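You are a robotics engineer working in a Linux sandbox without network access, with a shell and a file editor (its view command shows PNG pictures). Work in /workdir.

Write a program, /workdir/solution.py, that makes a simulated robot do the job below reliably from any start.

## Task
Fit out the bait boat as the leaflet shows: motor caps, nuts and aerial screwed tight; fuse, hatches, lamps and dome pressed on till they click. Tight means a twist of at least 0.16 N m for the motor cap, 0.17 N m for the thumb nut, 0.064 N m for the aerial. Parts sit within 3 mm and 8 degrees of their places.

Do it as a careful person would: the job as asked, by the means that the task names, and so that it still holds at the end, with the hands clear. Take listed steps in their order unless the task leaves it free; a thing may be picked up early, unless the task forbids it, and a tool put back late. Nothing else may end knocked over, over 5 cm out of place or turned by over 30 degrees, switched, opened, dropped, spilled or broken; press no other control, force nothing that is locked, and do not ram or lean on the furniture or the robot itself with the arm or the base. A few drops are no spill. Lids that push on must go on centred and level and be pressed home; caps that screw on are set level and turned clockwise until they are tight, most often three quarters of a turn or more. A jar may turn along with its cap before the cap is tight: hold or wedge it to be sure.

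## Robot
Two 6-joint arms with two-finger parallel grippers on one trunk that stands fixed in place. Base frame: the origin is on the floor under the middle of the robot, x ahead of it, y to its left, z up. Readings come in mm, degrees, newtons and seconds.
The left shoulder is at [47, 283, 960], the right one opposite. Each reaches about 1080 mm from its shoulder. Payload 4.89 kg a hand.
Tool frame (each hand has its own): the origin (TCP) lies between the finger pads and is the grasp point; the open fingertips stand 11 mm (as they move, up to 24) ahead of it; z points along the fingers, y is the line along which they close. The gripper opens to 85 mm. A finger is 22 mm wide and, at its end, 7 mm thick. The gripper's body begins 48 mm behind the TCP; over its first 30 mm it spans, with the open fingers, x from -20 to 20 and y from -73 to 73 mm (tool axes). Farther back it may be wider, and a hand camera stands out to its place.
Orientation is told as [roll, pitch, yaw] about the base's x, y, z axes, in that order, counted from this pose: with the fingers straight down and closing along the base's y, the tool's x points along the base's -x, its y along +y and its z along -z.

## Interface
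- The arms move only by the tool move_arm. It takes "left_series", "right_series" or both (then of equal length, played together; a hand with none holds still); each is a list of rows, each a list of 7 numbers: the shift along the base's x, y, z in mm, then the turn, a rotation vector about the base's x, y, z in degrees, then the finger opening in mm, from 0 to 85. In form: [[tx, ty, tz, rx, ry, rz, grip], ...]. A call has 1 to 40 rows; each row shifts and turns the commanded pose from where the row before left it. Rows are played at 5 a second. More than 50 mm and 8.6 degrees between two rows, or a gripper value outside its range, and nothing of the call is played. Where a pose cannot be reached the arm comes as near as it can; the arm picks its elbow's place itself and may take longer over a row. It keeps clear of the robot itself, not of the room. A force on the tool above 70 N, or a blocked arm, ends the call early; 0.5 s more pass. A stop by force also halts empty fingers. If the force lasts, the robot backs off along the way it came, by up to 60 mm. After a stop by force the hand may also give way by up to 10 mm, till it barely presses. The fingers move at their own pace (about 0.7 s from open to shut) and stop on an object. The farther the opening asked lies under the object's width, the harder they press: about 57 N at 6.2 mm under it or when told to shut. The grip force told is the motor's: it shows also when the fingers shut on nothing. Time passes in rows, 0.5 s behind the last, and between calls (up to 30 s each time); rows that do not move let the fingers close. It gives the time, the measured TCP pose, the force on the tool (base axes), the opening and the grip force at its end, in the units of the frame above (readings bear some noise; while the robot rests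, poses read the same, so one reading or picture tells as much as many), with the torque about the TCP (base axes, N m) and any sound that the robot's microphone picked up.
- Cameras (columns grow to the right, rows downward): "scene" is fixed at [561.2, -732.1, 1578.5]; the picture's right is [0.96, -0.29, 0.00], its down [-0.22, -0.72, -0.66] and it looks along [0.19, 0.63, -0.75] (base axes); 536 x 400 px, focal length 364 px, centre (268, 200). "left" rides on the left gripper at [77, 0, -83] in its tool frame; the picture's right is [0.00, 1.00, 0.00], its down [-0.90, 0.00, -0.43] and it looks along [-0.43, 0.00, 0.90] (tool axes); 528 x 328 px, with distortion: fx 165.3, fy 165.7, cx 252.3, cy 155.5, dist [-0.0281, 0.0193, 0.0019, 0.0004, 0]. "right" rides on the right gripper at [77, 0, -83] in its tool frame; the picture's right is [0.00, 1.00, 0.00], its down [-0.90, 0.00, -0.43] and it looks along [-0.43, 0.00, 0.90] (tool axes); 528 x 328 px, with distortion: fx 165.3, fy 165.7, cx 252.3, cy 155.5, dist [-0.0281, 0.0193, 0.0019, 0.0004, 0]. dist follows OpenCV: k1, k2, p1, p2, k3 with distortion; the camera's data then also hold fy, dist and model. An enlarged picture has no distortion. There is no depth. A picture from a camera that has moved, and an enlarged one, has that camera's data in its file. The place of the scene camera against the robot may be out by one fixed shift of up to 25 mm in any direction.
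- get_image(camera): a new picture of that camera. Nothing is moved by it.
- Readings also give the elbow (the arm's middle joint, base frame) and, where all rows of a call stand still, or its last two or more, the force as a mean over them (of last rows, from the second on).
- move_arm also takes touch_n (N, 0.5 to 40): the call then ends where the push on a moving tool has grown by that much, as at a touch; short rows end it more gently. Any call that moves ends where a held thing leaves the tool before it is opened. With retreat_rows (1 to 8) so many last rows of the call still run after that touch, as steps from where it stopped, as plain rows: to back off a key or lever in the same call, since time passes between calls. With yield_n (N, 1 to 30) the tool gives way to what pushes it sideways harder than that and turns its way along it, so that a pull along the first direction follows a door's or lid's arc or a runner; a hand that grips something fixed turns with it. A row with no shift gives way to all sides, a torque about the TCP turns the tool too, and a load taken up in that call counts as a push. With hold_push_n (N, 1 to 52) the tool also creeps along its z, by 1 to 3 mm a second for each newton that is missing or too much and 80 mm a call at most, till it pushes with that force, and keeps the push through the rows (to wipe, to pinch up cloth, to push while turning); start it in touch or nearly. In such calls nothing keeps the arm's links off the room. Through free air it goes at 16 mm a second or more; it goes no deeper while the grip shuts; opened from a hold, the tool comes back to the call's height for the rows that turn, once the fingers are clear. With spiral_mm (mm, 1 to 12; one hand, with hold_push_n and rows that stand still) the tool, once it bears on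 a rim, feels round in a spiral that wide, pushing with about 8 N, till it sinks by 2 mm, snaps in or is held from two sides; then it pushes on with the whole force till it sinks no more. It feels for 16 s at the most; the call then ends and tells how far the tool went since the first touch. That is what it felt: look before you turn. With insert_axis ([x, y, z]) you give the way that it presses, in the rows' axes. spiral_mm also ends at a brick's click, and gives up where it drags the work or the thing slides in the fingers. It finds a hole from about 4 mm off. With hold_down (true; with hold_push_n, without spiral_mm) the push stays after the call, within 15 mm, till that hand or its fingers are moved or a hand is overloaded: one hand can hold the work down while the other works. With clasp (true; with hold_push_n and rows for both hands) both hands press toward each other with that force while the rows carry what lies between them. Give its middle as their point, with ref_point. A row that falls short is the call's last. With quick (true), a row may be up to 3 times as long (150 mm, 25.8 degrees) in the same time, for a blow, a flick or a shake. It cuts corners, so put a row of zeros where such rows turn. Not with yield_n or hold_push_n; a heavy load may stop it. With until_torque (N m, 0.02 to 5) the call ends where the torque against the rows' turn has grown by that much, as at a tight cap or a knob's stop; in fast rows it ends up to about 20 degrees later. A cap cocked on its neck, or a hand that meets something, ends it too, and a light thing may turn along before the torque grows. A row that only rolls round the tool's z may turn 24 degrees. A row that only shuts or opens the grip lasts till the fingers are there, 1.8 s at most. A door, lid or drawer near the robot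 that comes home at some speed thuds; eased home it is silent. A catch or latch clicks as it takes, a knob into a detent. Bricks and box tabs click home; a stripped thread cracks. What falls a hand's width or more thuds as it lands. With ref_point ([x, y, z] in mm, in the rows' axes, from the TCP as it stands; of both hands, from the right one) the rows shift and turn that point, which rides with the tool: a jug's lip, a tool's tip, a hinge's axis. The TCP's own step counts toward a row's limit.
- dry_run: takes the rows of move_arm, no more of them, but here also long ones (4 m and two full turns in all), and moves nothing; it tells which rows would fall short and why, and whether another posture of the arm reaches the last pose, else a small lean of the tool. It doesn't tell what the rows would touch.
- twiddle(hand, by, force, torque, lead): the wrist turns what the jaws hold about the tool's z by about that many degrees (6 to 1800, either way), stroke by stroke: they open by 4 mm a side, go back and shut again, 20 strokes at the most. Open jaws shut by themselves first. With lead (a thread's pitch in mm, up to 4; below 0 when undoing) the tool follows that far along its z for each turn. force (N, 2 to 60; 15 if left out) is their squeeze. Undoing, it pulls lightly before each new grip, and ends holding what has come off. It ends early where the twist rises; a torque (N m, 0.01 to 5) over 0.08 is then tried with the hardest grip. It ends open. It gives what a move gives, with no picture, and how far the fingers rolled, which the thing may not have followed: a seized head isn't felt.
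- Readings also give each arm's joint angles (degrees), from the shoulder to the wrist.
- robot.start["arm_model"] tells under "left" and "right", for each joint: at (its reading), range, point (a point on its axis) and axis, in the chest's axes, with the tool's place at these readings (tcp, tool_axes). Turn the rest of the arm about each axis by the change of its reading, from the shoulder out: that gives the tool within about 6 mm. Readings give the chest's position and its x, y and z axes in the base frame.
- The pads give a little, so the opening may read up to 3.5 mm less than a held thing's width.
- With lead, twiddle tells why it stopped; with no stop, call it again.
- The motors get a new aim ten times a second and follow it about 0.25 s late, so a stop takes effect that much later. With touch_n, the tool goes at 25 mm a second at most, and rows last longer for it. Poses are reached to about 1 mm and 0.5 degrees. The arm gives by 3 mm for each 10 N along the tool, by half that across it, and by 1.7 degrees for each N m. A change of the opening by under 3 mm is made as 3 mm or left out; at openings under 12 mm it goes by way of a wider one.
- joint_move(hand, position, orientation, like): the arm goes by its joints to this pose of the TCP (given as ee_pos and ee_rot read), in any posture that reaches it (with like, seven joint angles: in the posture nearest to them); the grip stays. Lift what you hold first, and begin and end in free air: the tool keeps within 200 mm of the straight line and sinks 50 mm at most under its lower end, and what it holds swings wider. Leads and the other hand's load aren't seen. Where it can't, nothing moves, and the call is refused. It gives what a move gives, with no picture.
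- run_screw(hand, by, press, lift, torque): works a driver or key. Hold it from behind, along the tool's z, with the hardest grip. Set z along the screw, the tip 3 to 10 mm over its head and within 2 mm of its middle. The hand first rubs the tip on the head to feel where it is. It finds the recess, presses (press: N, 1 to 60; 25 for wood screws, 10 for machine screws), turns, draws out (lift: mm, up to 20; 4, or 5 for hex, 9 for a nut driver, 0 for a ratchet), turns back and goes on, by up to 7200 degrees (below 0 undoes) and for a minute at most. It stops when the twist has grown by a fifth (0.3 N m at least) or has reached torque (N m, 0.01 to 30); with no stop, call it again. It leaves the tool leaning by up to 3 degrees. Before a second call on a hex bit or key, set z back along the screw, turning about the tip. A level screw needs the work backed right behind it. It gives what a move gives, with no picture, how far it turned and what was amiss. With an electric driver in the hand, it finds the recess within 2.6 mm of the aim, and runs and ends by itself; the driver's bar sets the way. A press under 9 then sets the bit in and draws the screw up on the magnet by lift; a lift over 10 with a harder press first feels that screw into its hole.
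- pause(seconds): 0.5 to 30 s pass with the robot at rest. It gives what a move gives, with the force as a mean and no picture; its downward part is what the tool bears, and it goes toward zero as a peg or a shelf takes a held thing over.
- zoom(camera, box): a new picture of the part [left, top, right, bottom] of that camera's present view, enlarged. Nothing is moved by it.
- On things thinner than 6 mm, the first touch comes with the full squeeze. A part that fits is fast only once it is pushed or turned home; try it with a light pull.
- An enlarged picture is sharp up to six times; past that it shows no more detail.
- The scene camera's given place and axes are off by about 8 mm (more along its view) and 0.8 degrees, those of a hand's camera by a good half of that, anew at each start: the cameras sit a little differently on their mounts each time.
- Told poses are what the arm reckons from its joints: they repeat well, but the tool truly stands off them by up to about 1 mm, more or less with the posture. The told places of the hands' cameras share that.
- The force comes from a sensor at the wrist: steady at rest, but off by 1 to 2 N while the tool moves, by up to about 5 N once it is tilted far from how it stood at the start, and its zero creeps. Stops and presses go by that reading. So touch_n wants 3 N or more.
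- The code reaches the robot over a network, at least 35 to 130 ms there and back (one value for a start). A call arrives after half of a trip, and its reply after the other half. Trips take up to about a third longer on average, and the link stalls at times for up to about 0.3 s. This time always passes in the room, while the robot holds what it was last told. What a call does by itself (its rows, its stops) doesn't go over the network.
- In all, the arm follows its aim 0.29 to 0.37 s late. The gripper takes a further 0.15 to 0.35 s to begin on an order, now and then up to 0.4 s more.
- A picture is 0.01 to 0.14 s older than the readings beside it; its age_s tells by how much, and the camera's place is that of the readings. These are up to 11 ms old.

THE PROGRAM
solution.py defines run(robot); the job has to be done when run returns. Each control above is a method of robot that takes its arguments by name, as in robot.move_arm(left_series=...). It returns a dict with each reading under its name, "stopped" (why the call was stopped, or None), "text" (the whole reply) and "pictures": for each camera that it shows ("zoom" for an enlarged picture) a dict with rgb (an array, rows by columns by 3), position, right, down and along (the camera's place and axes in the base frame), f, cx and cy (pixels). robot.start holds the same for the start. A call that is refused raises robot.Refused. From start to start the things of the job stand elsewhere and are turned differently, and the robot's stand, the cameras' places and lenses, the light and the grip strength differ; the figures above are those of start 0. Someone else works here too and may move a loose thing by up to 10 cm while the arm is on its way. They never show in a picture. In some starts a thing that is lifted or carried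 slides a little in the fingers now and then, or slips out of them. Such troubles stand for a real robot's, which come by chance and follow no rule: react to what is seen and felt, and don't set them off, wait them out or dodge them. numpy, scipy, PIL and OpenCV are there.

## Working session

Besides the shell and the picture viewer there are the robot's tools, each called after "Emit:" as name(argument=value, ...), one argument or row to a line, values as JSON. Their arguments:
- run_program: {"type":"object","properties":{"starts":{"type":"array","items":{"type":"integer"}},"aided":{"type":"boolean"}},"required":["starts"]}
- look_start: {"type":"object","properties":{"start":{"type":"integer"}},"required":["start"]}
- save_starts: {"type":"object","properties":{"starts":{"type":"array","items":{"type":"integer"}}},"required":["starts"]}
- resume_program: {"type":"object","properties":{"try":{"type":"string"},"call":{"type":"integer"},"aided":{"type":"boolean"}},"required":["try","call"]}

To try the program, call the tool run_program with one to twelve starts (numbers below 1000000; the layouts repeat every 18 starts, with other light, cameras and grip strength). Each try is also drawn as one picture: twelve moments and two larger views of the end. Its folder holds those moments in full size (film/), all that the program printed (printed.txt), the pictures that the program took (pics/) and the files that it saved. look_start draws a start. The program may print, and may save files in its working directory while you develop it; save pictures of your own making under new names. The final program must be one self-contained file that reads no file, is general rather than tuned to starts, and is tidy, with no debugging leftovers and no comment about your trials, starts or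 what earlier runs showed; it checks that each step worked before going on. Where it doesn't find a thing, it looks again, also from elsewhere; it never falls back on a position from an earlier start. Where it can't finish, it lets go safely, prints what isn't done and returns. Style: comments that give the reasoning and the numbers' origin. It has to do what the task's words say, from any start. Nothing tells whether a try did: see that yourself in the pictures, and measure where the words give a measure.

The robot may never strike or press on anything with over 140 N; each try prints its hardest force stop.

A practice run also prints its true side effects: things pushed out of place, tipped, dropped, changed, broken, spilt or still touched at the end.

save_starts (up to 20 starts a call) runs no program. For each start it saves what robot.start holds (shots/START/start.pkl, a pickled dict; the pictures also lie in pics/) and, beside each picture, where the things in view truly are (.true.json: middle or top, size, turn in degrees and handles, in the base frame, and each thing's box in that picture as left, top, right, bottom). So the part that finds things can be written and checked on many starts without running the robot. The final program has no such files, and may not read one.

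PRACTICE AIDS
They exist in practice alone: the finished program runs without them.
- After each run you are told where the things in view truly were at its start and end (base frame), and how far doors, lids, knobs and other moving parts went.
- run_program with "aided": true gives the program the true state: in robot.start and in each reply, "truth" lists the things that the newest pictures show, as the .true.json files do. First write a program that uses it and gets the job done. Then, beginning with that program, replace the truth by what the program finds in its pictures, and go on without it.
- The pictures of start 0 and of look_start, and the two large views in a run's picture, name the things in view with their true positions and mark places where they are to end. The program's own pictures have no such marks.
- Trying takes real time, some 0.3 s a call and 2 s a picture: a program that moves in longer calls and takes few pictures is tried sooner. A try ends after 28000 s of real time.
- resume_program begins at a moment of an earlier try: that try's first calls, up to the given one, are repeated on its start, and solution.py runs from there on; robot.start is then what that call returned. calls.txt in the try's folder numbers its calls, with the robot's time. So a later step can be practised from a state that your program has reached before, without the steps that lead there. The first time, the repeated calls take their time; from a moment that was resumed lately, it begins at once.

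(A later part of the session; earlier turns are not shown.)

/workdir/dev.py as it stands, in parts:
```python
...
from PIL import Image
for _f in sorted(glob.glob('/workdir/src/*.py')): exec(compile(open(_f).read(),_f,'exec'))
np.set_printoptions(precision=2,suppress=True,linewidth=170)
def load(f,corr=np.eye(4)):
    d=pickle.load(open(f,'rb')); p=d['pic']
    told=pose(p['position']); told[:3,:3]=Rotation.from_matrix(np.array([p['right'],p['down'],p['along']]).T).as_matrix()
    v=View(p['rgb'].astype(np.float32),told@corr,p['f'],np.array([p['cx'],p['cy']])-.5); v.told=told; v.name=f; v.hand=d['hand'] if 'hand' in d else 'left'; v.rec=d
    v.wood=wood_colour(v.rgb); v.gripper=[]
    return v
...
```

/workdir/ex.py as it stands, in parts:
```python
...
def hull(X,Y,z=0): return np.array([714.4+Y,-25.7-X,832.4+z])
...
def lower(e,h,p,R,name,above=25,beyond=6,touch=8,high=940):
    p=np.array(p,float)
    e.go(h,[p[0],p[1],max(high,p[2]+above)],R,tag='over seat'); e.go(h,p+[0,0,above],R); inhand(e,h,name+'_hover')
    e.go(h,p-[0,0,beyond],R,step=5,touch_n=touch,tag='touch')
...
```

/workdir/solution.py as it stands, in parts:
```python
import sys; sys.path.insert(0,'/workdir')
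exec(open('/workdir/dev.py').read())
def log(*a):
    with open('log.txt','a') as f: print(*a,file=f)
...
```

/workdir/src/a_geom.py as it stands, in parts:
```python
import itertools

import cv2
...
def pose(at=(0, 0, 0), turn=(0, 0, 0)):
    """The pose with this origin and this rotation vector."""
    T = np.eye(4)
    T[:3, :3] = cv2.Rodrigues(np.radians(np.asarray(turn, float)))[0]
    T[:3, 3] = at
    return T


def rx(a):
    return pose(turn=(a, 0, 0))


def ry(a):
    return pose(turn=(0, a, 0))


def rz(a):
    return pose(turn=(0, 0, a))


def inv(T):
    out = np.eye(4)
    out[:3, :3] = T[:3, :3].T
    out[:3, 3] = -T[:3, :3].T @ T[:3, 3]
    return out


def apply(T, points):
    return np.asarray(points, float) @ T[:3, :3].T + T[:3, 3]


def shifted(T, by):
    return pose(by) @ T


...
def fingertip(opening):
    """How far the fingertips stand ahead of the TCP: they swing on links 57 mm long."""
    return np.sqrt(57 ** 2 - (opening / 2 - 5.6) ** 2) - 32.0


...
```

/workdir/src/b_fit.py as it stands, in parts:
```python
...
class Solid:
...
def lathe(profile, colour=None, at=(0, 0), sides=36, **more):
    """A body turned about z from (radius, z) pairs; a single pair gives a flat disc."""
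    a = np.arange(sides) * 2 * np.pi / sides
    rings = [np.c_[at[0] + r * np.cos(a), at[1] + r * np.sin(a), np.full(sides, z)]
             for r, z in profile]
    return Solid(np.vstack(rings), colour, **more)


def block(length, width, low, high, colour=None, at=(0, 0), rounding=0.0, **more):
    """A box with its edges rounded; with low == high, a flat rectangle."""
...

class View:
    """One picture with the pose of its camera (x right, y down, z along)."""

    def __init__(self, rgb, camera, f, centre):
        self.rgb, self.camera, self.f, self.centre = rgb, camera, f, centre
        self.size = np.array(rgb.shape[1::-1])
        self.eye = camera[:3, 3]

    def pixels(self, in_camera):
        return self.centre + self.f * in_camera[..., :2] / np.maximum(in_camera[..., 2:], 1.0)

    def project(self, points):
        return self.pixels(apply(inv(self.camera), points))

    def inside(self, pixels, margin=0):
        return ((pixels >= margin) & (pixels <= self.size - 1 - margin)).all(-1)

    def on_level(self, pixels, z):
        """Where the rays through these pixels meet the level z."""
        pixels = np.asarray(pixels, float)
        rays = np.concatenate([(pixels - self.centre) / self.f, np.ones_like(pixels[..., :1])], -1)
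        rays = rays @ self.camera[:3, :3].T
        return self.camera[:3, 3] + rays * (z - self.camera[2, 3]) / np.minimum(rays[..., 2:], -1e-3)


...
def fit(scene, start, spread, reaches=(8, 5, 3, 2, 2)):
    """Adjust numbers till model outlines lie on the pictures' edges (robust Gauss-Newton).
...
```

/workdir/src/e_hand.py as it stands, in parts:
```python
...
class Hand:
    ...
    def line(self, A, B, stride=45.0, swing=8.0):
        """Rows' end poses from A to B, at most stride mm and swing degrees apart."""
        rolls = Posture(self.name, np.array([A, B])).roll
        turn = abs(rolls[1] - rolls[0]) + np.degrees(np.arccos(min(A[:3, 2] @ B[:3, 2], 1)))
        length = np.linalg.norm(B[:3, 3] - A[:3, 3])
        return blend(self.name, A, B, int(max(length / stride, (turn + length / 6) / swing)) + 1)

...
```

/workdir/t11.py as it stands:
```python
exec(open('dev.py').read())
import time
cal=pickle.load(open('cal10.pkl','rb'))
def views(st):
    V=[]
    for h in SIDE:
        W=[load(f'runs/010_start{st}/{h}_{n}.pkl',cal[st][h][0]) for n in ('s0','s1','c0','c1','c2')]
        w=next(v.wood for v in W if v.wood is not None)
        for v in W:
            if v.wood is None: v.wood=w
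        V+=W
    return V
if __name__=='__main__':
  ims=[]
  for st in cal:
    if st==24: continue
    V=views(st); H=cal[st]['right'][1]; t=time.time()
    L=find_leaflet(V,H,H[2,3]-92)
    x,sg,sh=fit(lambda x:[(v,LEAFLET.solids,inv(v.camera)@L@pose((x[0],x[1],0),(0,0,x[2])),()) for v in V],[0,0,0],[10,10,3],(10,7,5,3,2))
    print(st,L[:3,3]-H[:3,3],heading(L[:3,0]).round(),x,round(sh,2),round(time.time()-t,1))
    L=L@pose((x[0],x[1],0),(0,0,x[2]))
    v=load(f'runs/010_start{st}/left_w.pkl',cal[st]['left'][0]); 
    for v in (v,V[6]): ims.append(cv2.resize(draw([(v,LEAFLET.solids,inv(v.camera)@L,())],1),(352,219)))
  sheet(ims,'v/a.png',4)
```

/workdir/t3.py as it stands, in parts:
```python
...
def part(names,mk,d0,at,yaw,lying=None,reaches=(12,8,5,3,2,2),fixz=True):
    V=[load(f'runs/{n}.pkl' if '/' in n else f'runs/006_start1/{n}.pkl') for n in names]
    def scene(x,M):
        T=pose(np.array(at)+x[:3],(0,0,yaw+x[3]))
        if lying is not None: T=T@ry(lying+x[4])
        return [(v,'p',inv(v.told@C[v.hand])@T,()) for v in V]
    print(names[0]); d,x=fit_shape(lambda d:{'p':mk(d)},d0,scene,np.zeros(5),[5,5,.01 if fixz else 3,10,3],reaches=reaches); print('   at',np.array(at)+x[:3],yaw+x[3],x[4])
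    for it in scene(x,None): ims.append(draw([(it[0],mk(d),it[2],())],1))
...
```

```bash
cd /workdir && cat > src/c_things.py <<'E'


# ----------------------------------------------------------------------------------------------
# The kit.  Sizes were measured by laying these outlines over close pictures.  A part's frame has
# z up when it is fitted; the hull's lies on the deck over the hopper well, x to the bow, y to port.
# ----------------------------------------------------------------------------------------------
UPRIGHT, ON_END, ON_SIDE, UPSIDE_DOWN = np.eye(4), ry(90), rx(90), rx(180)
ANY_FACE = (UPRIGHT, ON_SIDE, ON_END, UPSIDE_DOWN)
ANY_END = (UPRIGHT, ON_END, UPSIDE_DOWN)


class Kind:
    """A kind of thing.

    rests:   the ways in which it can lie on a level top, the way it is laid out first
    pinches: (axis, middle, size) of each box whose faces across that axis the pads can take
    floor:   the lowest level, in its frame, that the pads may reach when it is fitted
    clicks, tight: whether it is pressed on, or the twist (N m) to which it is screwed
    """

    def __init__(self, name, colour, solids, count=1, rests=(UPRIGHT,), pinches=(), floor=0.0,
                 is_round=False, clicks=False, tight=None):
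        self.name, self.colour, self.solids, self.count = name, colour, solids, count
        self.rests, self.pinches, self.floor = rests, pinches, floor
        self.is_round, self.clicks, self.tight = is_round, clicks, tight
        self.points = np.vstack([solid.points for solid in solids])
        self.size = np.ptp(self.points, axis=0)
        self.middle = self.points.min(0) + self.size / 2
        self.skin = skin(solids, max(6.0, self.size.max() / 25))
        self.spins = np.array([rz(a) for a in range(0, 360, 15 if is_round else 180)])  # all look alike

    def resting(self, rest, at, level, turn=0.0):
        """Its pose when it lies in that way on that level, with its middle over the point at."""
        T = rz(turn) @ rest
        return shifted(T, [*(at[:2] - apply(T, self.middle)[:2]), level - apply(T, self.points)[:, 2].min()])

    def turns(self, rest):
        """The turns about the vertical that look different when it lies in that way."""
        upright = abs(rest[2, 2]) > 0.9
        if upright and self.is_round:
            return [0]
        step = np.clip(700 / self.size.max(), 4, 18)  # its ends move by 6 mm
        return np.arange(0, 180 if upright else 360, step)


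class Thing:
    def __init__(self, kind, where):
        self.kind, self.pose = kind, where
        self.seat = None  # its pose on the hull, once it is there

    @property
    def middle(self):
        return apply(self.pose, self.kind.middle)


def flats(size, axes):
    return [("xyz".index(axis), (0, 0, size[2] / 2), size) for axis in axes]


def waist(diameter, low, high):
    """A cylinder touches the pads along a line; a strip of 6 mm stands for it."""
    return [(1, (0, 0, (low + high) / 2), (6, diameter, high - low))]


def ring(outer, inner, z, colour, ground, at=(0, 0)):
    return [lathe([(outer, z)], colour, at), lathe([(inner, z + 0.01)], ground, at)]


def moved(T, solid):
    return Solid(apply(T, solid.points), solid.colour, solid.outline)


def lamp(colour):
    solids = [lathe([(10.75, 0), (10.75, 10.8)], "black"),
              lathe([(10.5, 10.8), (10.5, 21.9), (8, 26.7), (2, 29)], colour)]
    return Kind(colour + " lamp", colour, solids, 1, (ON_END, UPRIGHT), waist(21.3, 0, 22), 2.5,
                is_round=True, clicks=True)


def handle_end(side):
    return [block(56, 24, 0, 8, "black", at=(86 * side, 0)), lathe([(3.6, 8.01)], None, (102 * side, 0)),
            lathe([(4.7, 8), (4.7, 53)], "black", (65 * side, 0)),
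            Solid([(side * (x + dx), y, z + dz) for x, z in ((65, 52), (40, 66)) for y in (-4, 4)
                   for dx, dz in ((3, 3.6), (-3, -3.6))], "black", outline=False)]


MOTOR = Kind("motor", "yellow",
             [lathe([(14, 0), (14, 14)]), lathe([(14, 14), (14, 40)], "yellow"),
              lathe([(14, 40), (14, 49)], outline=False), lathe([(14, 49), (14, 54), (13, 55)], "black"),
              lathe([(4, 55.1)], "brass")],
             2, ANY_END, waist(28, 0, 54), 43, is_round=True)
CAP = Kind("motor cap", "black", [lathe([(22.65, 0), (22.65, 27.5), (21.6, 28.5)], "black")],
           2, ANY_END, waist(45.3, 0, 27.5), 8, is_round=True, tight=0.16)
BATTERY = Kind("battery", "blue", [block(85, 34, 0, 52, "blue", rounding=2.8), block(60, 18, 52.1, 52.1, "white")],
               2, ANY_FACE, flats((85, 34, 52), "yz"), 39)
HATCH = Kind("battery hatch", "black", [block(106, 54, 0, 25, "black", rounding=3.8)],
             2, ANY_FACE, flats((106, 54, 25), "yz"), 5, clicks=True)
FUSE = Kind("fuse", "orange", [block(9, 29, 0, 19.5, "orange", rounding=0.7),
                               *(block(2, 8, -11.8, 0, at=(0, y)) for y in (-6.8, 6.8))],
            1, (ON_END, ON_SIDE, UPSIDE_DOWN), flats((9, 29, 19.5), "xy"), 5.2, clicks=True)
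RECEIVER = Kind("receiver", "grey", [block(26, 34, 0, 32, "grey", rounding=1)],
                1, ANY_FACE, flats((26, 34, 32), "xyz"), 16)
BOW_HATCH = Kind("bow hatch", "olive", [block(72, 56, 0, 26, "olive", rounding=3.5)],
                 1, ANY_FACE, flats((72, 56, 26), "xyz"), 5, clicks=True)
HOPPER = Kind("hopper", "grey", [block(96, 52, 0, 56, "grey", rounding=2, hollow=True), block(91, 47, 56.1, 56.1)],
              1, ANY_FACE, flats((96, 52, 56), "yz"), 36)
HANDLE = Kind("handle", "black", [*handle_end(1), *handle_end(-1),
                                  moved(pose((0, 0, 66), (0, 90, 0)), lathe([(9, -40), (9, 40)], "black"))],
              1, (UPRIGHT, rx(87)), [(1, (0, 0, 66), (80, 18, 6))], 54)
NUT = Kind("thumb nut", "brass", [lathe([(12.2, 0), (12.2, 11)], "brass"), lathe([(3.4, 11.01)])],
           2, (UPRIGHT, ON_END), waist(24.4, 0, 11), 2.5, is_round=True, tight=0.17)
LAMPS = {colour: lamp(colour) for colour in ("white", "green", "red")}
AERIAL = Kind("aerial", "black",
              [lathe([(8.5, 0), (8.5, 12)], "brass"), lathe([(9, 12), (9, 25), (3.9, 29)], "black"),
               lathe([(3.9, 29), (3.9, 112)], "black"), lathe([(4.3, 112), (4.3, 121)], "black")],
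              1, (UPRIGHT, ry(92.5)), waist(7.8, 30, 112), 50, is_round=True, tight=0.064)
DOME = Kind("dome", "cream", [lathe([(18.75, 0), (18.75, 13), (15, 18.7), (8, 20.5)], "cream")],
            1, ANY_END, waist(37.5, 0, 13), 2.5, is_round=True, clicks=True)
BLOCK = Kind("block", "pine", [block(90, 50, 0, 16, "pine", rounding=0.5)])
# Large things first: once found, they can't be taken for smaller ones of the same colour.
KIT = [HANDLE, HATCH, HOPPER, BATTERY, BLOCK, AERIAL, BOW_HATCH, CAP, DOME, MOTOR, RECEIVER, FUSE,
       *LAMPS.values(), NUT]

DECK_HEIGHT = 92.0
DECK_EDGE = [(x, y * side) for side in (1, -1) for x, y in
             [(-190, 95), (-187, 102), (-180, 105), (125, 105), (175, 85.7), (215, 51.8), (241, 7)]]
LAMP_POSTS = {"white": (-168, 0), "green": (100, -74), "red": (100, 74)}


def hull_solids():
    body = [(x * wide, y * wide ** 2, z) for x, y in DECK_EDGE for wide, z in ((1, -0.1), (1.025, -40), (0.95, -85))]
    solids = [Solid(body, "olive", outline=False), Solid([(x, y, 0) for x, y in DECK_EDGE], "olive"),
              block(98, 54, 0.01, 0.01), block(65, 49, 0, 3.9, at=(165, 0), hollow=True),
              block(27.5, 35.6, 0.01, 0.01, at=(152.1, 0)),
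              lathe([(8.9, 0), (8.9, 6.8), (8, 7.8)], "black", (-165, -74)),
              lathe([(2.8, 0), (2.8, 8.6), (2, 9.6)], "brass", (-168, 74)),
              block(36, 226, -92, -70, at=(-118, 0), outline=False)]  # the cradle
    for colour, at in LAMP_POSTS.items():
        solids += ring(14.6, 11.3, 0.01, colour, "olive", at) + [lathe([(6, 0), (6, 8.2), (4.8, 9.7)], None, at)]
    for side in (1, -1):
        solids += [lathe([(10.65, 0), (10.65, 11), (10, 12)], "black", (102 * side, 0)),
                   lathe([(2.9, 12), (2.9, 30.5), (1.9, 32)], None, (102 * side, 0)),
                   lathe([(18.55, 0), (18.55, 8.1), (17.5, 9.1)], "black", (-110, 66 * side)),
                   block(99, 47, 0, 3.8, "black", (0, 73 * side)),
                   block(4.4, 32, 0.01, 0.01, "orange", (184 + 3.9 * side, 0)),
                   moved(pose((-185, 50 * side, -58), (0, -90, 0)), lathe([(13.4, 0), (13.4, 21)], outline=False))]
    return solids


HULL = Kind("hull", "olive", hull_solids())
# The leaflet is an A3 sheet on a stand that leans back by 30 degrees; its origin is under its front edge.
LEAFLET = Kind("leaflet", "white",
               [Solid([(x, y, z) for y in (-212, 212) for x, z in ((0, 0), (151, 262))], "white"),
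                Solid([(x, y, z) for y in (-214, 214) for x, z in ((1, 0), (152, 262), (240, 0))], outline=False)])

# The leaflet's steps in their order: each part and where its origin ends, in the hull's frame.
STEPS = [(MOTOR, (-110, 66, -31)), (MOTOR, (-110, -66, -31)), (CAP, (-110, 66, 0)), (CAP, (-110, -66, 0)),
         (BATTERY, (0, 73, -32.5)), (BATTERY, (0, -73, -32.5)), (HATCH, (0, 73, 0)), (HATCH, (0, -73, 0)),
         (FUSE, (184, 0, 0)), (RECEIVER, (152.1, 0, -8.5)), (BOW_HATCH, (165, 0, 0)), (HOPPER, (0, 0, -18.5)),
         (HANDLE, (0, 0, 12)), (NUT, (-102, 0, 20)), (NUT, (102, 0, 20)),
         *((LAMPS[colour], (*at, 0)) for colour, at in LAMP_POSTS.items()),
         (AERIAL, (-168, 74, 0)), (DOME, (-165, -74, 0))]


# ----------------------------------------------------------------------------------------------
# The gripper, in the tool's frame.
# ----------------------------------------------------------------------------------------------
CAMERA_IN_TOOL = pose((77, 0, -84)) @ ry(-25.45) @ rz(90)  # as told; the true mount is measured


@functools.lru_cache(None)
def fingers_as_seen(opening):
    """The pads as they look, a little shorter and rounder than they feel, and what is behind them."""
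    tip, inner, r = fingertip(opening) - 1.65, opening / 2, 4.86
    edge = [(s * (10.94 - r + r * np.cos(a)), tip - r + r * np.sin(a))
            for s in (-1, 1) for a in np.radians([0, 22, 45, 68, 90])] + [(-10.94, tip - 37.4), (10.94, tip - 37.4)]
    solids = []
    for s in (-1, 1):
        solids += [Solid([(x, s * (inner + y), z) for x, z in edge for y in (0, 6.6)]),
                   Solid([(10.95, s * (inner + y), tip - z) for y in (1.5, 6.6) for z in (r, 37.4)]),
                   block(18, 7, tip - 42, tip - 5, at=(0, s * (inner + 10)), outline=False)]
    return solids + links(opening)


def links(opening):
    """The knuckles and the links from them to the palm."""
    tip, inner = fingertip(opening), opening / 2
    inside = [(13, -77), (6, -70), (inner + 3, tip - 42), (inner + 15, tip - 42)]
    outside = [(inner + 10, tip - 41), (inner + 32, tip - 41), (inner + 32, tip - 55), (69, -64), (69, -90), (30, -90)]
    return [Solid([(x, s * y, z) for x in (-half, half) for y, z in shape], outline=False)
            for s in (-1, 1) for half, shape in ((19.5, inside), (14.5, outside))]


@functools.lru_cache(None)
def hand_points(opening):
    """Points on the fingers, close together, and on the rest of the hand, for finding what it would meet."""
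    tip, inner = fingertip(opening), opening / 2
    fingers = [solid for s in (-1, 1) for solid in (block(22, 7, tip - 38, tip, at=(0, s * (inner + 3.5))),
                                                    block(18, 7, tip - 42, tip - 5, at=(0, s * (inner + 10))))]
    rest = [block(40, 70, -95, -63), lathe([(38, -92), (40, -200)], sides=12),
            block(35, 26, -116, -83, at=(81.5, 0)), block(40, 26, -130, -110, at=(50, 0)),  # camera and bracket
            block(22, 26, -120, -83, at=(-44, 0))]
    return skin(fingers, 7), skin(rest + links(opening), 17)
E
python - <<'E'
s=open('/workdir/src/b_fit.py').read()
s=s.replace('''class View:
    """One picture with the pose of its camera (x right, y down, z along)."""

    def __init__(self, rgb, camera, f, centre):
        self.rgb, self.camera, self.f, self.centre = rgb, camera, f, centre
        self.size = np.array(rgb.shape[1::-1])
        self.eye = camera[:3, 3]
''','''def skin(solids, spacing):
    """Points on the solids' surfaces, about that far apart."""
    bodies = [solid.points for solid in solids if not solid.flat]
    points = list(bodies)
    for body in bodies:
        for corners in body[ConvexHull(body).simplices]:
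            n = int(2 * np.linalg.norm(corners - np.roll(corners, 1, 0), axis=1).max() / spacing) + 1
            i, j = np.triu_indices(n + 1)
            points.append(np.c_[i, j - i, n - j] @ corners / n)
    points = np.vstack(points)
    return points[np.unique(np.round(points / spacing), axis=0, return_index=True)[1]]


class View:
    """One picture with the pose of its camera (x right, y down, z along)."""

    def __init__(self, rgb, camera, f, centre):
        self.rgb, self.camera, self.f, self.centre = rgb, camera, f, centre
        self.size = np.array(rgb.shape[1::-1])
        self.in_the_way = []  # (solids, pose in the camera's frame) of the fingers and their load

    @property
    def eye(self):
        return self.camera[:3, 3]
''')
open('/workdir/src/b_fit.py','w').write(s)
s=open('/workdir/src/a_geom.py').read()
s=s.replace('import itertools\n','import functools\nimport itertools\n')
open('/workdir/src/a_geom.py','w').write(s)
E
cat > src/d_find.py <<'E'


# ----------------------------------------------------------------------------------------------
# Finding things by colour and silhouette.
# ----------------------------------------------------------------------------------------------
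# Light and colour cast differ, so colours are told against the bench's wood in the same picture:
# the logarithms of brightness, of red over green and of blue over green, each with its spread.
COLOURS = {
    "wood": [((0, 0, 0), (0.16, 0.035, 0.05)), ((-0.45, 0, 0), (0.3, 0.04, 0.06))],  # lit, shaded
    "olive": [((-0.3, -0.2, -0.07), (0.35, 0.045, 0.1))],
    "black": [((-0.8, -0.16, 0.2), (0.42, 0.06, 0.09))],
    "grey": [((-0.05, -0.15, 0.24), (0.33, 0.05, 0.06))],
    "white": [((0.62, -0.17, 0.23), (0.2, 0.035, 0.05))],
    "cream": [((0.47, -0.11, 0.1), (0.22, 0.035, 0.05))],
    "pine": [((0.38, -0.02, 0), (0.14, 0.035, 0.05))],
    "brass": [((-0.4, 0.1, -0.55), (0.4, 0.07, 0.17)), ((0.4, 0.03, -0.35), (0.25, 0.08, 0.2))],  # dull, in glare
    "yellow": [((-0.4, 0.04, -0.87), (0.33, 0.06, 0.28))],
    "orange": [((-0.13, 0.46, -0.7), (0.25, 0.1, 0.25)), ((0.45, 0.2, -0.05), (0.25, 0.1, 0.15))],
    "red": [((-0.4, 0.95, 0.12), (0.3, 0.27, 0.12))],
    "green": [((-0.4, -1.05, -0.5), (0.3, 0.28, 0.16))],
    "blue": [((-0.4, -0.48, 0.76), (0.37, 0.14, 0.13))],
}
COLOUR_NAMES = list(COLOURS)


def colour_values(rgb):
    r, g, b = np.moveaxis(np.log(rgb + 10), -1, 0)  # the 10 tames the grain of dark pixels
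    return np.stack([(r + g + b) / 3, r - g, b - g], -1)


def wood_colour(rgb):
    """The colour values of the brown pixels, or None if they are too few to be the bench."""
    red, green, blue = np.moveaxis(rgb, -1, 0)
    brown = (red > 1.08 * green) & (red > 1.4 * blue) & (red < 2.4 * blue)
    return np.median(colour_values(rgb[brown]), 0) if brown.mean() > 0.2 else None


def paint(view, solids, T, canvas, values, corner=(0, 0)):
    """Fill the solids' silhouettes with these values, the higher over the lower."""
    in_camera = inv(view.camera) @ T
    for i in np.argsort([apply(T, solid.points)[:, 2].max() for solid in solids], kind="stable"):
        seen = apply(in_camera, solids[i].points)
        seen = seen[seen[:, 2] > 20]
        if len(seen) > 2:
            shape = cv2.convexHull(np.round((view.pixels(seen) - corner) * 8).astype(np.int32))
            cv2.fillConvexPoly(canvas, shape, values[i], shift=3)


class Plan(View):
    """A picture redrawn as if its camera looked straight down, with cell mm to a pixel at a level.

    For each colour it holds evidence from -1 to 1, which is 0 where the picture shows nothing.
    """

    def __init__(self, view, middle, reach, level, cell):
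        steps = np.arange(-reach, reach, cell)
        x, y = np.meshgrid(middle[0] + steps, middle[1] - steps)
        seen = apply(inv(view.camera), np.stack([x, y, np.full_like(x, level)], -1))
        pixels = view.pixels(seen).astype(np.float32)
        blur = 0.4 * cell * view.f / np.linalg.norm(view.eye - [*middle[:2], level])
        rgb = cv2.remap(cv2.GaussianBlur(view.rgb, (0, 0), blur), pixels, None, cv2.INTER_LINEAR)
        centre = np.array([view.eye[0] - x[0, 0], y[0, 0] - view.eye[1]]) / cell
        super().__init__(rgb, pose(view.eye) @ rx(180), (view.eye[2] - level) / cell, centre)
        self.cell = cell
        free = np.ones(view.rgb.shape[:2], np.float32)
        for solids, in_camera in view.in_the_way:
            paint(view, solids, view.camera @ in_camera, free, [0] * len(solids))
        self.known = cv2.remap(free, pixels, None, cv2.INTER_NEAREST) * (seen[..., 2] > 20)
        values = colour_values(rgb) - view.wood
        likely = np.array([sum(np.exp(-0.5 * (((values - mean) / spread) ** 2).sum(-1)) for mean, spread in shades)
                           for shades in COLOURS.values()])
        rival = np.array([likely[1:].max(0)] + [likely[0]] * (len(likely) - 1))  # wood against all, all against wood
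        self.colours = (2 * likely / (likely + rival + 0.02) - 1).astype(np.float32)

    def blank(self, solids, T):
        """Take what these solids cover as explained."""
        paint(self, solids, T, self.known, [0] * len(solids))

    def evidence(self, colour, window=np.s_[:, :]):
        return self.colours[COLOUR_NAMES.index(colour)][window] * self.known[window]

    def shows(self, kind, T):
        """The share of the thing at T that lies in the picture, with nothing known in the way."""
        pixels = self.project(apply(T, kind.skin))
        column, row = np.clip(pixels, 0, self.size - 1).astype(int).T
        return float(np.mean(self.known[row, column] * self.inside(pixels)))

    def guesses(self, kind, rests, level, ground):
        """The best pose of the kind, with its score, at each of the largest patches of its colour."""
        blur = np.median(kind.size) / 4 / self.cell
        patches = cv2.GaussianBlur(np.maximum(self.evidence(kind.colour), 0), (0, 0), blur)
        # The floor beside the bench is grey and the grass green: a patch counts only with ground near it.
        on_ground = cv2.erode((self.evidence(ground) > 0).astype(np.uint8), np.ones((3, 3)))
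        patches *= cv2.distanceTransform(1 - on_ground, cv2.DIST_L2, 3) * self.cell < 12 + np.median(kind.size) / 2
        found = []
        for _ in range(2 * kind.count + 4):
            row, column = np.unravel_index(patches.argmax(), patches.shape)
            if patches[row, column] < 0.06:
                break
            cv2.circle(patches, (int(column), int(row)), int(0.5 * kind.size.max() / self.cell + 2 * blur), 0, -1)
            at = self.on_level((column, row), level + kind.size.min() / 2)
            found += [max((self.match(kind, kind.resting(rest, at, level, turn), ground, 8 + 0.45 * kind.size.max())
                           for turn in kind.turns(rest)), key=first) for rest in rests]
        return found

    def match(self, kind, T, ground, slack=0):
        """How well (1 at best) the thing shows at T, shifted by up to slack mm; and the best pose.

        Its silhouette should have its colours and not the ground's, and a halo round it the ground's.
        """
        pixels = np.clip(self.project(apply(T, kind.points)), -self.size, 2 * self.size)
        corner = np.floor(pixels.min(0)).astype(int) - 5
        width, height = np.ceil(pixels.max(0)).astype(int) + 6 - corner
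        n = int(slack / self.cell)
        low, high = corner - n, corner + [width, height] + n
        (x0, y0), (x1, y1) = np.clip(low, 0, self.size), np.clip(high, 0, self.size)
        labels = np.zeros((height, width), np.uint8)
        names = list(dict.fromkeys(solid.colour for solid in kind.solids))
        paint(self, kind.solids, T, labels, [1 + names.index(solid.colour) for solid in kind.solids], corner)
        if x1 <= x0 or y1 <= y0 or not labels.any():
            return 0.0, T
        body = (labels > 0).astype(np.float32)
        halo = cv2.dilate(body, np.ones((7, 7))) - cv2.dilate(body, np.ones((3, 3)))
        coloured = {name: (labels == k + 1).astype(np.float32) for k, name in enumerate(names) if name}
        area = sum(part.sum() for part in coloured.values()) + 1e-6
        weights = {name: 0.4 * part / area for name, part in coloured.items()}
        weights[ground] = weights.get(ground, 0) + 0.35 * halo / (halo.sum() + 1e-6) - 0.25 * body / body.sum()
        score = 0
        for name, weight in weights.items():
            seen = np.zeros((high - low)[::-1], np.float32)
            seen[y0 - low[1]:y1 - low[1], x0 - low[0]:x1 - low[0]] = self.evidence(name, np.s_[y0:y1, x0:x1])
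            score = score + cv2.matchTemplate(seen, weight.astype(np.float32), cv2.TM_CCORR)
        row, column = np.unravel_index(score.argmax(), score.shape)
        scale = (self.eye[2] - apply(T, kind.middle)[2]) / self.f
        return float(score.max()), shifted(T, [scale * (column - n), scale * (n - row), 0])


def support(plans, kind, T, ground):
    """The thing's score at T over all the plans that show some of it."""
    showing = [(plan, share) for plan in plans if (share := plan.shows(kind, T)) > 0.3]
    return sum(plan.match(kind, T, ground, 3)[0] for plan, _ in showing) / max(1, sum(share for _, share in showing))


def guess_hull(view, middle, level):
    """The hull's rough pose, with its score."""
    plan = Plan(view, middle, 550, level, 5)
    return max((plan.match(HULL, pose((*middle[:2], level), (0, 0, turn)), "wood", 300)
                for turn in range(0, 360, 5)), key=first)


def guess_leaflet(views, hull, level):
    """The pose behind the hull at which the sheet is bright in the views, and the bench round it is not."""
    across, up = (g.ravel() for g in np.meshgrid(np.linspace(-200, 200, 11), (12, 60, 150, 250)))
    sheet = apply(ry(30), np.c_[0 * up, across, up])
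    beside = apply(ry(30), [(0, y, z) for y in (-227, 227) for z in (15, 40, 70, 100, 150, 200)])
    points = np.vstack([sheet, beside, [(-15, y, 0) for y in np.linspace(-200, 200, 22)]])
    signs = np.where(np.arange(len(points)) < len(sheet), 1, -1)
    poses = np.array([pose((hull[0, 3] + x, hull[1, 3] + y, level), (0, 0, turn))
                      for x in range(130, 480, 10) for y in range(-300, 301, 15) for turn in range(-30, 31, 3)])
    spots = carried(poses, points)
    score = 0
    for view in views:
        values = colour_values(view.rgb) - view.wood
        paper = ((values[..., 0] > 0.2) & (values[..., 2] > 0.12)).astype(np.float32)
        paper = cv2.morphologyEx(paper, cv2.MORPH_CLOSE, np.ones((15, 15))) * 2 - 1
        pixels = view.project(spots)
        column, row = np.moveaxis(np.clip(pixels, 0, view.size - 1).astype(int), -1, 0)
        score = score + (paper[row, column] * view.inside(pixels)) @ signs
    return poses[score.argmax()]


def nudged(T, about, x):
    """T, turned about a point by the rotation vector x[3:] and shifted by x[:3], in base axes."""
    return pose(about + x[:3], x[3:]) @ pose(-about) @ T


class Bench:
    """What is known to lie on the bench and on the hull."""

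    def __init__(self, hull):
        self.hull = Thing(HULL, hull)
        self.things = [self.hull]
        self.level = hull[2, 3] - DECK_HEIGHT

    def loose(self, kind):
        return [thing for thing in self.things if thing.kind is kind and thing.seat is None]

    def missing(self, kind):
        return kind.count - sum(thing.kind is kind for thing in self.things)

    def move_hull(self, T):
        self.hull.pose = T
        for thing in self.things:
            if thing.seat is not None:
                thing.pose = T @ thing.seat

    def settle(self, views, kind, T, spread=(4, 4, 0, 0, 0, 8), reaches=(8, 5, 3, 2, 2), itself=None):
        """Lay the kind's outline on the views' edges.  Returns its pose and the share that lies on them."""
        middle = apply(T, kind.middle)
        near = [thing for thing in self.things if thing is not itself
                and np.linalg.norm(thing.middle - middle) < 80 + (thing.kind.size.max() + kind.size.max()) / 2]
        views = [view for view in views if view.inside(view.project(apply(T, kind.skin))).any()]
        screens = [view.in_the_way + [(thing.kind.solids, inv(view.camera) @ thing.pose) for thing in near]
                   for view in views]
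        x, _, share = fit(lambda x: [(view, kind.solids, inv(view.camera) @ nudged(T, middle, x), hiding)
                                     for view, hiding in zip(views, screens)],
                          np.zeros(6), np.maximum(spread, 1e-3), reaches)
        return nudged(T, middle, x), share

    def plans(self, views, level, but=()):
        plans = [Plan(view, view.on_level(view.size / 2, level), 1.2 * (view.eye[2] - level), level + 12,
                      np.clip((view.eye[2] - level) / 165, 1.2, 2.5)) for view in views]
        for plan, thing in itertools.product(plans, self.things):
            if thing not in but:
                plan.blank(thing.kind.solids, thing.pose)
        return plans

    def find(self, views, plans, kind, rests, level, ground):
        """Add as many of the kind as are missing and show in the views."""
        guesses = sorted((guess for plan in plans for guess in plan.guesses(kind, rests, level, ground)),
                         key=first, reverse=True)
        tried = []
        for score, T in guesses[:8 * kind.count + 4 * len(rests)]:
            if score > 0.15 and not any(np.abs(T - other)[:3, 3].max() < 5 and T[2, :3] @ other[2, :3] > 0.9
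                                        for other, _ in tried):
                tried.append(self.settle(views, kind, T))
        while self.missing(kind) > 0:
            rated = [(support(plans, kind, T, ground) * share ** 2, share, T) for T, share in tried if share > 0.6]
            if not rated or max(rated, key=first)[0] < 0.1:
                break
            note("found", kind.name, sorted((round(a, 2), round(b, 2)) for a, b, _ in rated)[::-1][:3])  #D
            thing = Thing(kind, max(rated, key=first)[2])
            self.things.append(thing)
            tried = [(T, share) for T, share in tried if np.linalg.norm(apply(T, kind.middle) - thing.middle) > 20]
            for plan in plans:
                plan.blank(kind.solids, thing.pose)

    def find_aerial_on_block(self, views):
        """It stands 25 mm from the middle of the block, toward either end."""
        for stand in self.loose(BLOCK):
            T, share = max((self.settle(views, AERIAL, stand.pose @ pose((x, 0, 16)), (3, 3, 0, 0, 0, 0))
                            for x in (-25, 25)), key=lambda found: found[1])
            note("aerial on block", round(share, 2))  #D
            if share > 0.55:
                self.things.append(Thing(AERIAL, T))

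    def search(self, views, fallen):
        """Look through the views for all that is missing; what has fallen may lie any way, or on the deck."""
        plans = self.plans(views, self.level)
        for kind in KIT:
            if kind is AERIAL and self.missing(kind):
                self.find_aerial_on_block(views)
            if self.missing(kind):
                self.find(views, plans, kind, kind.rests if fallen else kind.rests[:1], self.level, "wood")
E
python - <<'E'
s=open('/workdir/src/a_geom.py').read()
s=s.replace('''def shifted(T, by):''','''def carried(poses, points):
    """The points at each of the poses: (poses, points, 3)."""
    return points @ poses[:, :3, :3].transpose(0, 2, 1) + poses[:, None, :3, 3]


def first(items):
    return items[0]


def shifted(T, by):''')
open('/workdir/src/a_geom.py','w').write(s)
s=open('/workdir/dev.py').read()
s=s.replace("v.gripper=[]","v.in_the_way=[(fingers_as_seen(85),inv(CAMERA_IN_TOOL@corr))]")
s=s.replace("for _f in sorted","def note(*a): print(*a)\nfor _f in sorted")
open('/workdir/dev.py','w').write(s)
E
cat > t12.py <<'E'
__name__='x'
exec(open('t11.py').read())
import json
NAME={'handle':'carry handle','hopper':'bait hopper','battery':'battery pack','motor':'drive motor'}
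res={}
for st in ([int(a) for a in sys.argv[1:]] or cal):
    if st==24: continue
    t0=time.time(); line=[]
    def note(*a): line.append(a)
    V=views(st); H=cal[st]['right'][1]; B=Bench(H)
    B.things.append(Thing(LEAFLET,B.settle(V,LEAFLET,guess_leaflet(V,H,B.level),(10,10,0,0,0,3),(10,7,5,3,2))[0]))
    B.search(V,False)
    truth=[u for h in ('scene','left','right') for u in json.load(open(f'shots/{st%18}/pics/000_{h}.true.json'))['things']]
    bad=[]
    for t in B.things:
        d=[np.linalg.norm(np.array(u['centre'][:2])-t.middle[:2]) for u in truth if u['name']==NAME.get(t.kind.name,t.kind.name)]
        if d and min(d)>3: bad.append((t.kind.name,round(min(d))))
    print(st,round(time.time()-t0),'missing',[k.name for k in KIT if B.missing(k)],'off',bad,'weak',[(a[1],a[2][0]) for a in line if a[0]=='found' and a[2][0][0]<.25],[a for a in line if a[0]!='found'],flush=True)
    res[st]=[(t.kind.name,t.pose) for t in B.things]
pickle.dump(res,open('found10.pkl','wb'))
E
timeout 560 python t12.py 2>&1 | sed 's/np.float64//g'
```

```text
20 16 missing [] off [] weak [('handle', (0.2, 0.88)), ('block', (0.16, 0.7))] [('aerial on block', 0.78)]
21 16 missing [] off [('red lamp', 4)] weak [('fuse', (0.23, 0.87)), ('red lamp', (0.16, 0.67))] [('aerial on block', 0.79)]
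22 16 missing [] off [] weak [('block', (0.24, 0.85))] [('aerial on block', 0.77)]
23 16 missing [] off [('bow hatch', 3)] weak [] [('aerial on block', 0.85)]
25 16 missing ['white lamp'] off [('battery', 3)] weak [] [('aerial on block', 0.88)]
26 16 missing ['hopper'] off [] weak [('motor', (0.22, 0.84))] [('aerial on block', 0.84)]
27 15 missing ['hopper'] off [] weak [('block', (0.22, 0.77)), ('thumb nut', (0.24, 0.97))] [('aerial on block', 0.83)]
28 16 missing [] off [('battery hatch', 4), ('battery', 4)] weak [] [('aerial on block', 0.81)]
29 16 missing [] off [('battery hatch', 3), ('bow hatch', 4)] weak [('handle', (0.13, 0.71)), ('hopper', (0.2, 0.8))] [('aerial on block', 0.95)]
30 18 missing ['block', 'aerial'] off [] weak [('handle', (0.22, 0.86)), ('hopper', (0.22, 0.78))] []
31 15 missing [] off [] weak [] [('aerial on block', 0.91)]
```

```bash
cd /workdir && ls runs/010_start20/pics | head -8; du -sh runs/010_start20/pics runs; df -h /workdir | tail -1; cat runs/010_start20/calls.txt | head -8; cat runs/010_start20/pics/$(ls runs/010_start20/pics | grep json | sed -n 5p); python -c "
import pickle; p=pickle.load(open('runs/010_start20/left_s0.pkl','rb'))['pic']; print({k:(v.tolist() if hasattr(v,'tolist') else v) for k,v in p.items() if k!='rgb'})"
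```

```text
000_left.json
000_left.png
000_right.json
000_right.png
000_scene.json
000_scene.png
003_zoom.json
003_zoom.png
4.3M	runs/010_start20/pics
441M	runs
/dev/vda        252G  1.9G   80G   3% /
1 1.8 s move_arm
2 4.1 s move_arm
3 4.2 s zoom
4 4.4 s zoom
5 6.8 s move_arm
6 6.9 s zoom
7 9.6 s move_arm
8 9.7 s zoom
{"position": [604.5, 328.9, 1149.0], "right": [-0.0008, 1.0, -0.0031], "down": [0.9343, 0.0018, 0.3566], "along": [0.3566, -0.0026, -0.9343], "f": 392.9, "cx": 245.5, "cy": 38.0, "age_s": 0.016}{'position': [604.5, 328.9, 1149.0], 'right': [-0.0007, 1.0, -0.0029], 'down': [0.9343, 0.0017, 0.3566], 'along': [0.3566, -0.0025, -0.9343], 'f': 287.8, 'cx': 264.8, 'cy': 274.8, 'age_s': 0.025}
```

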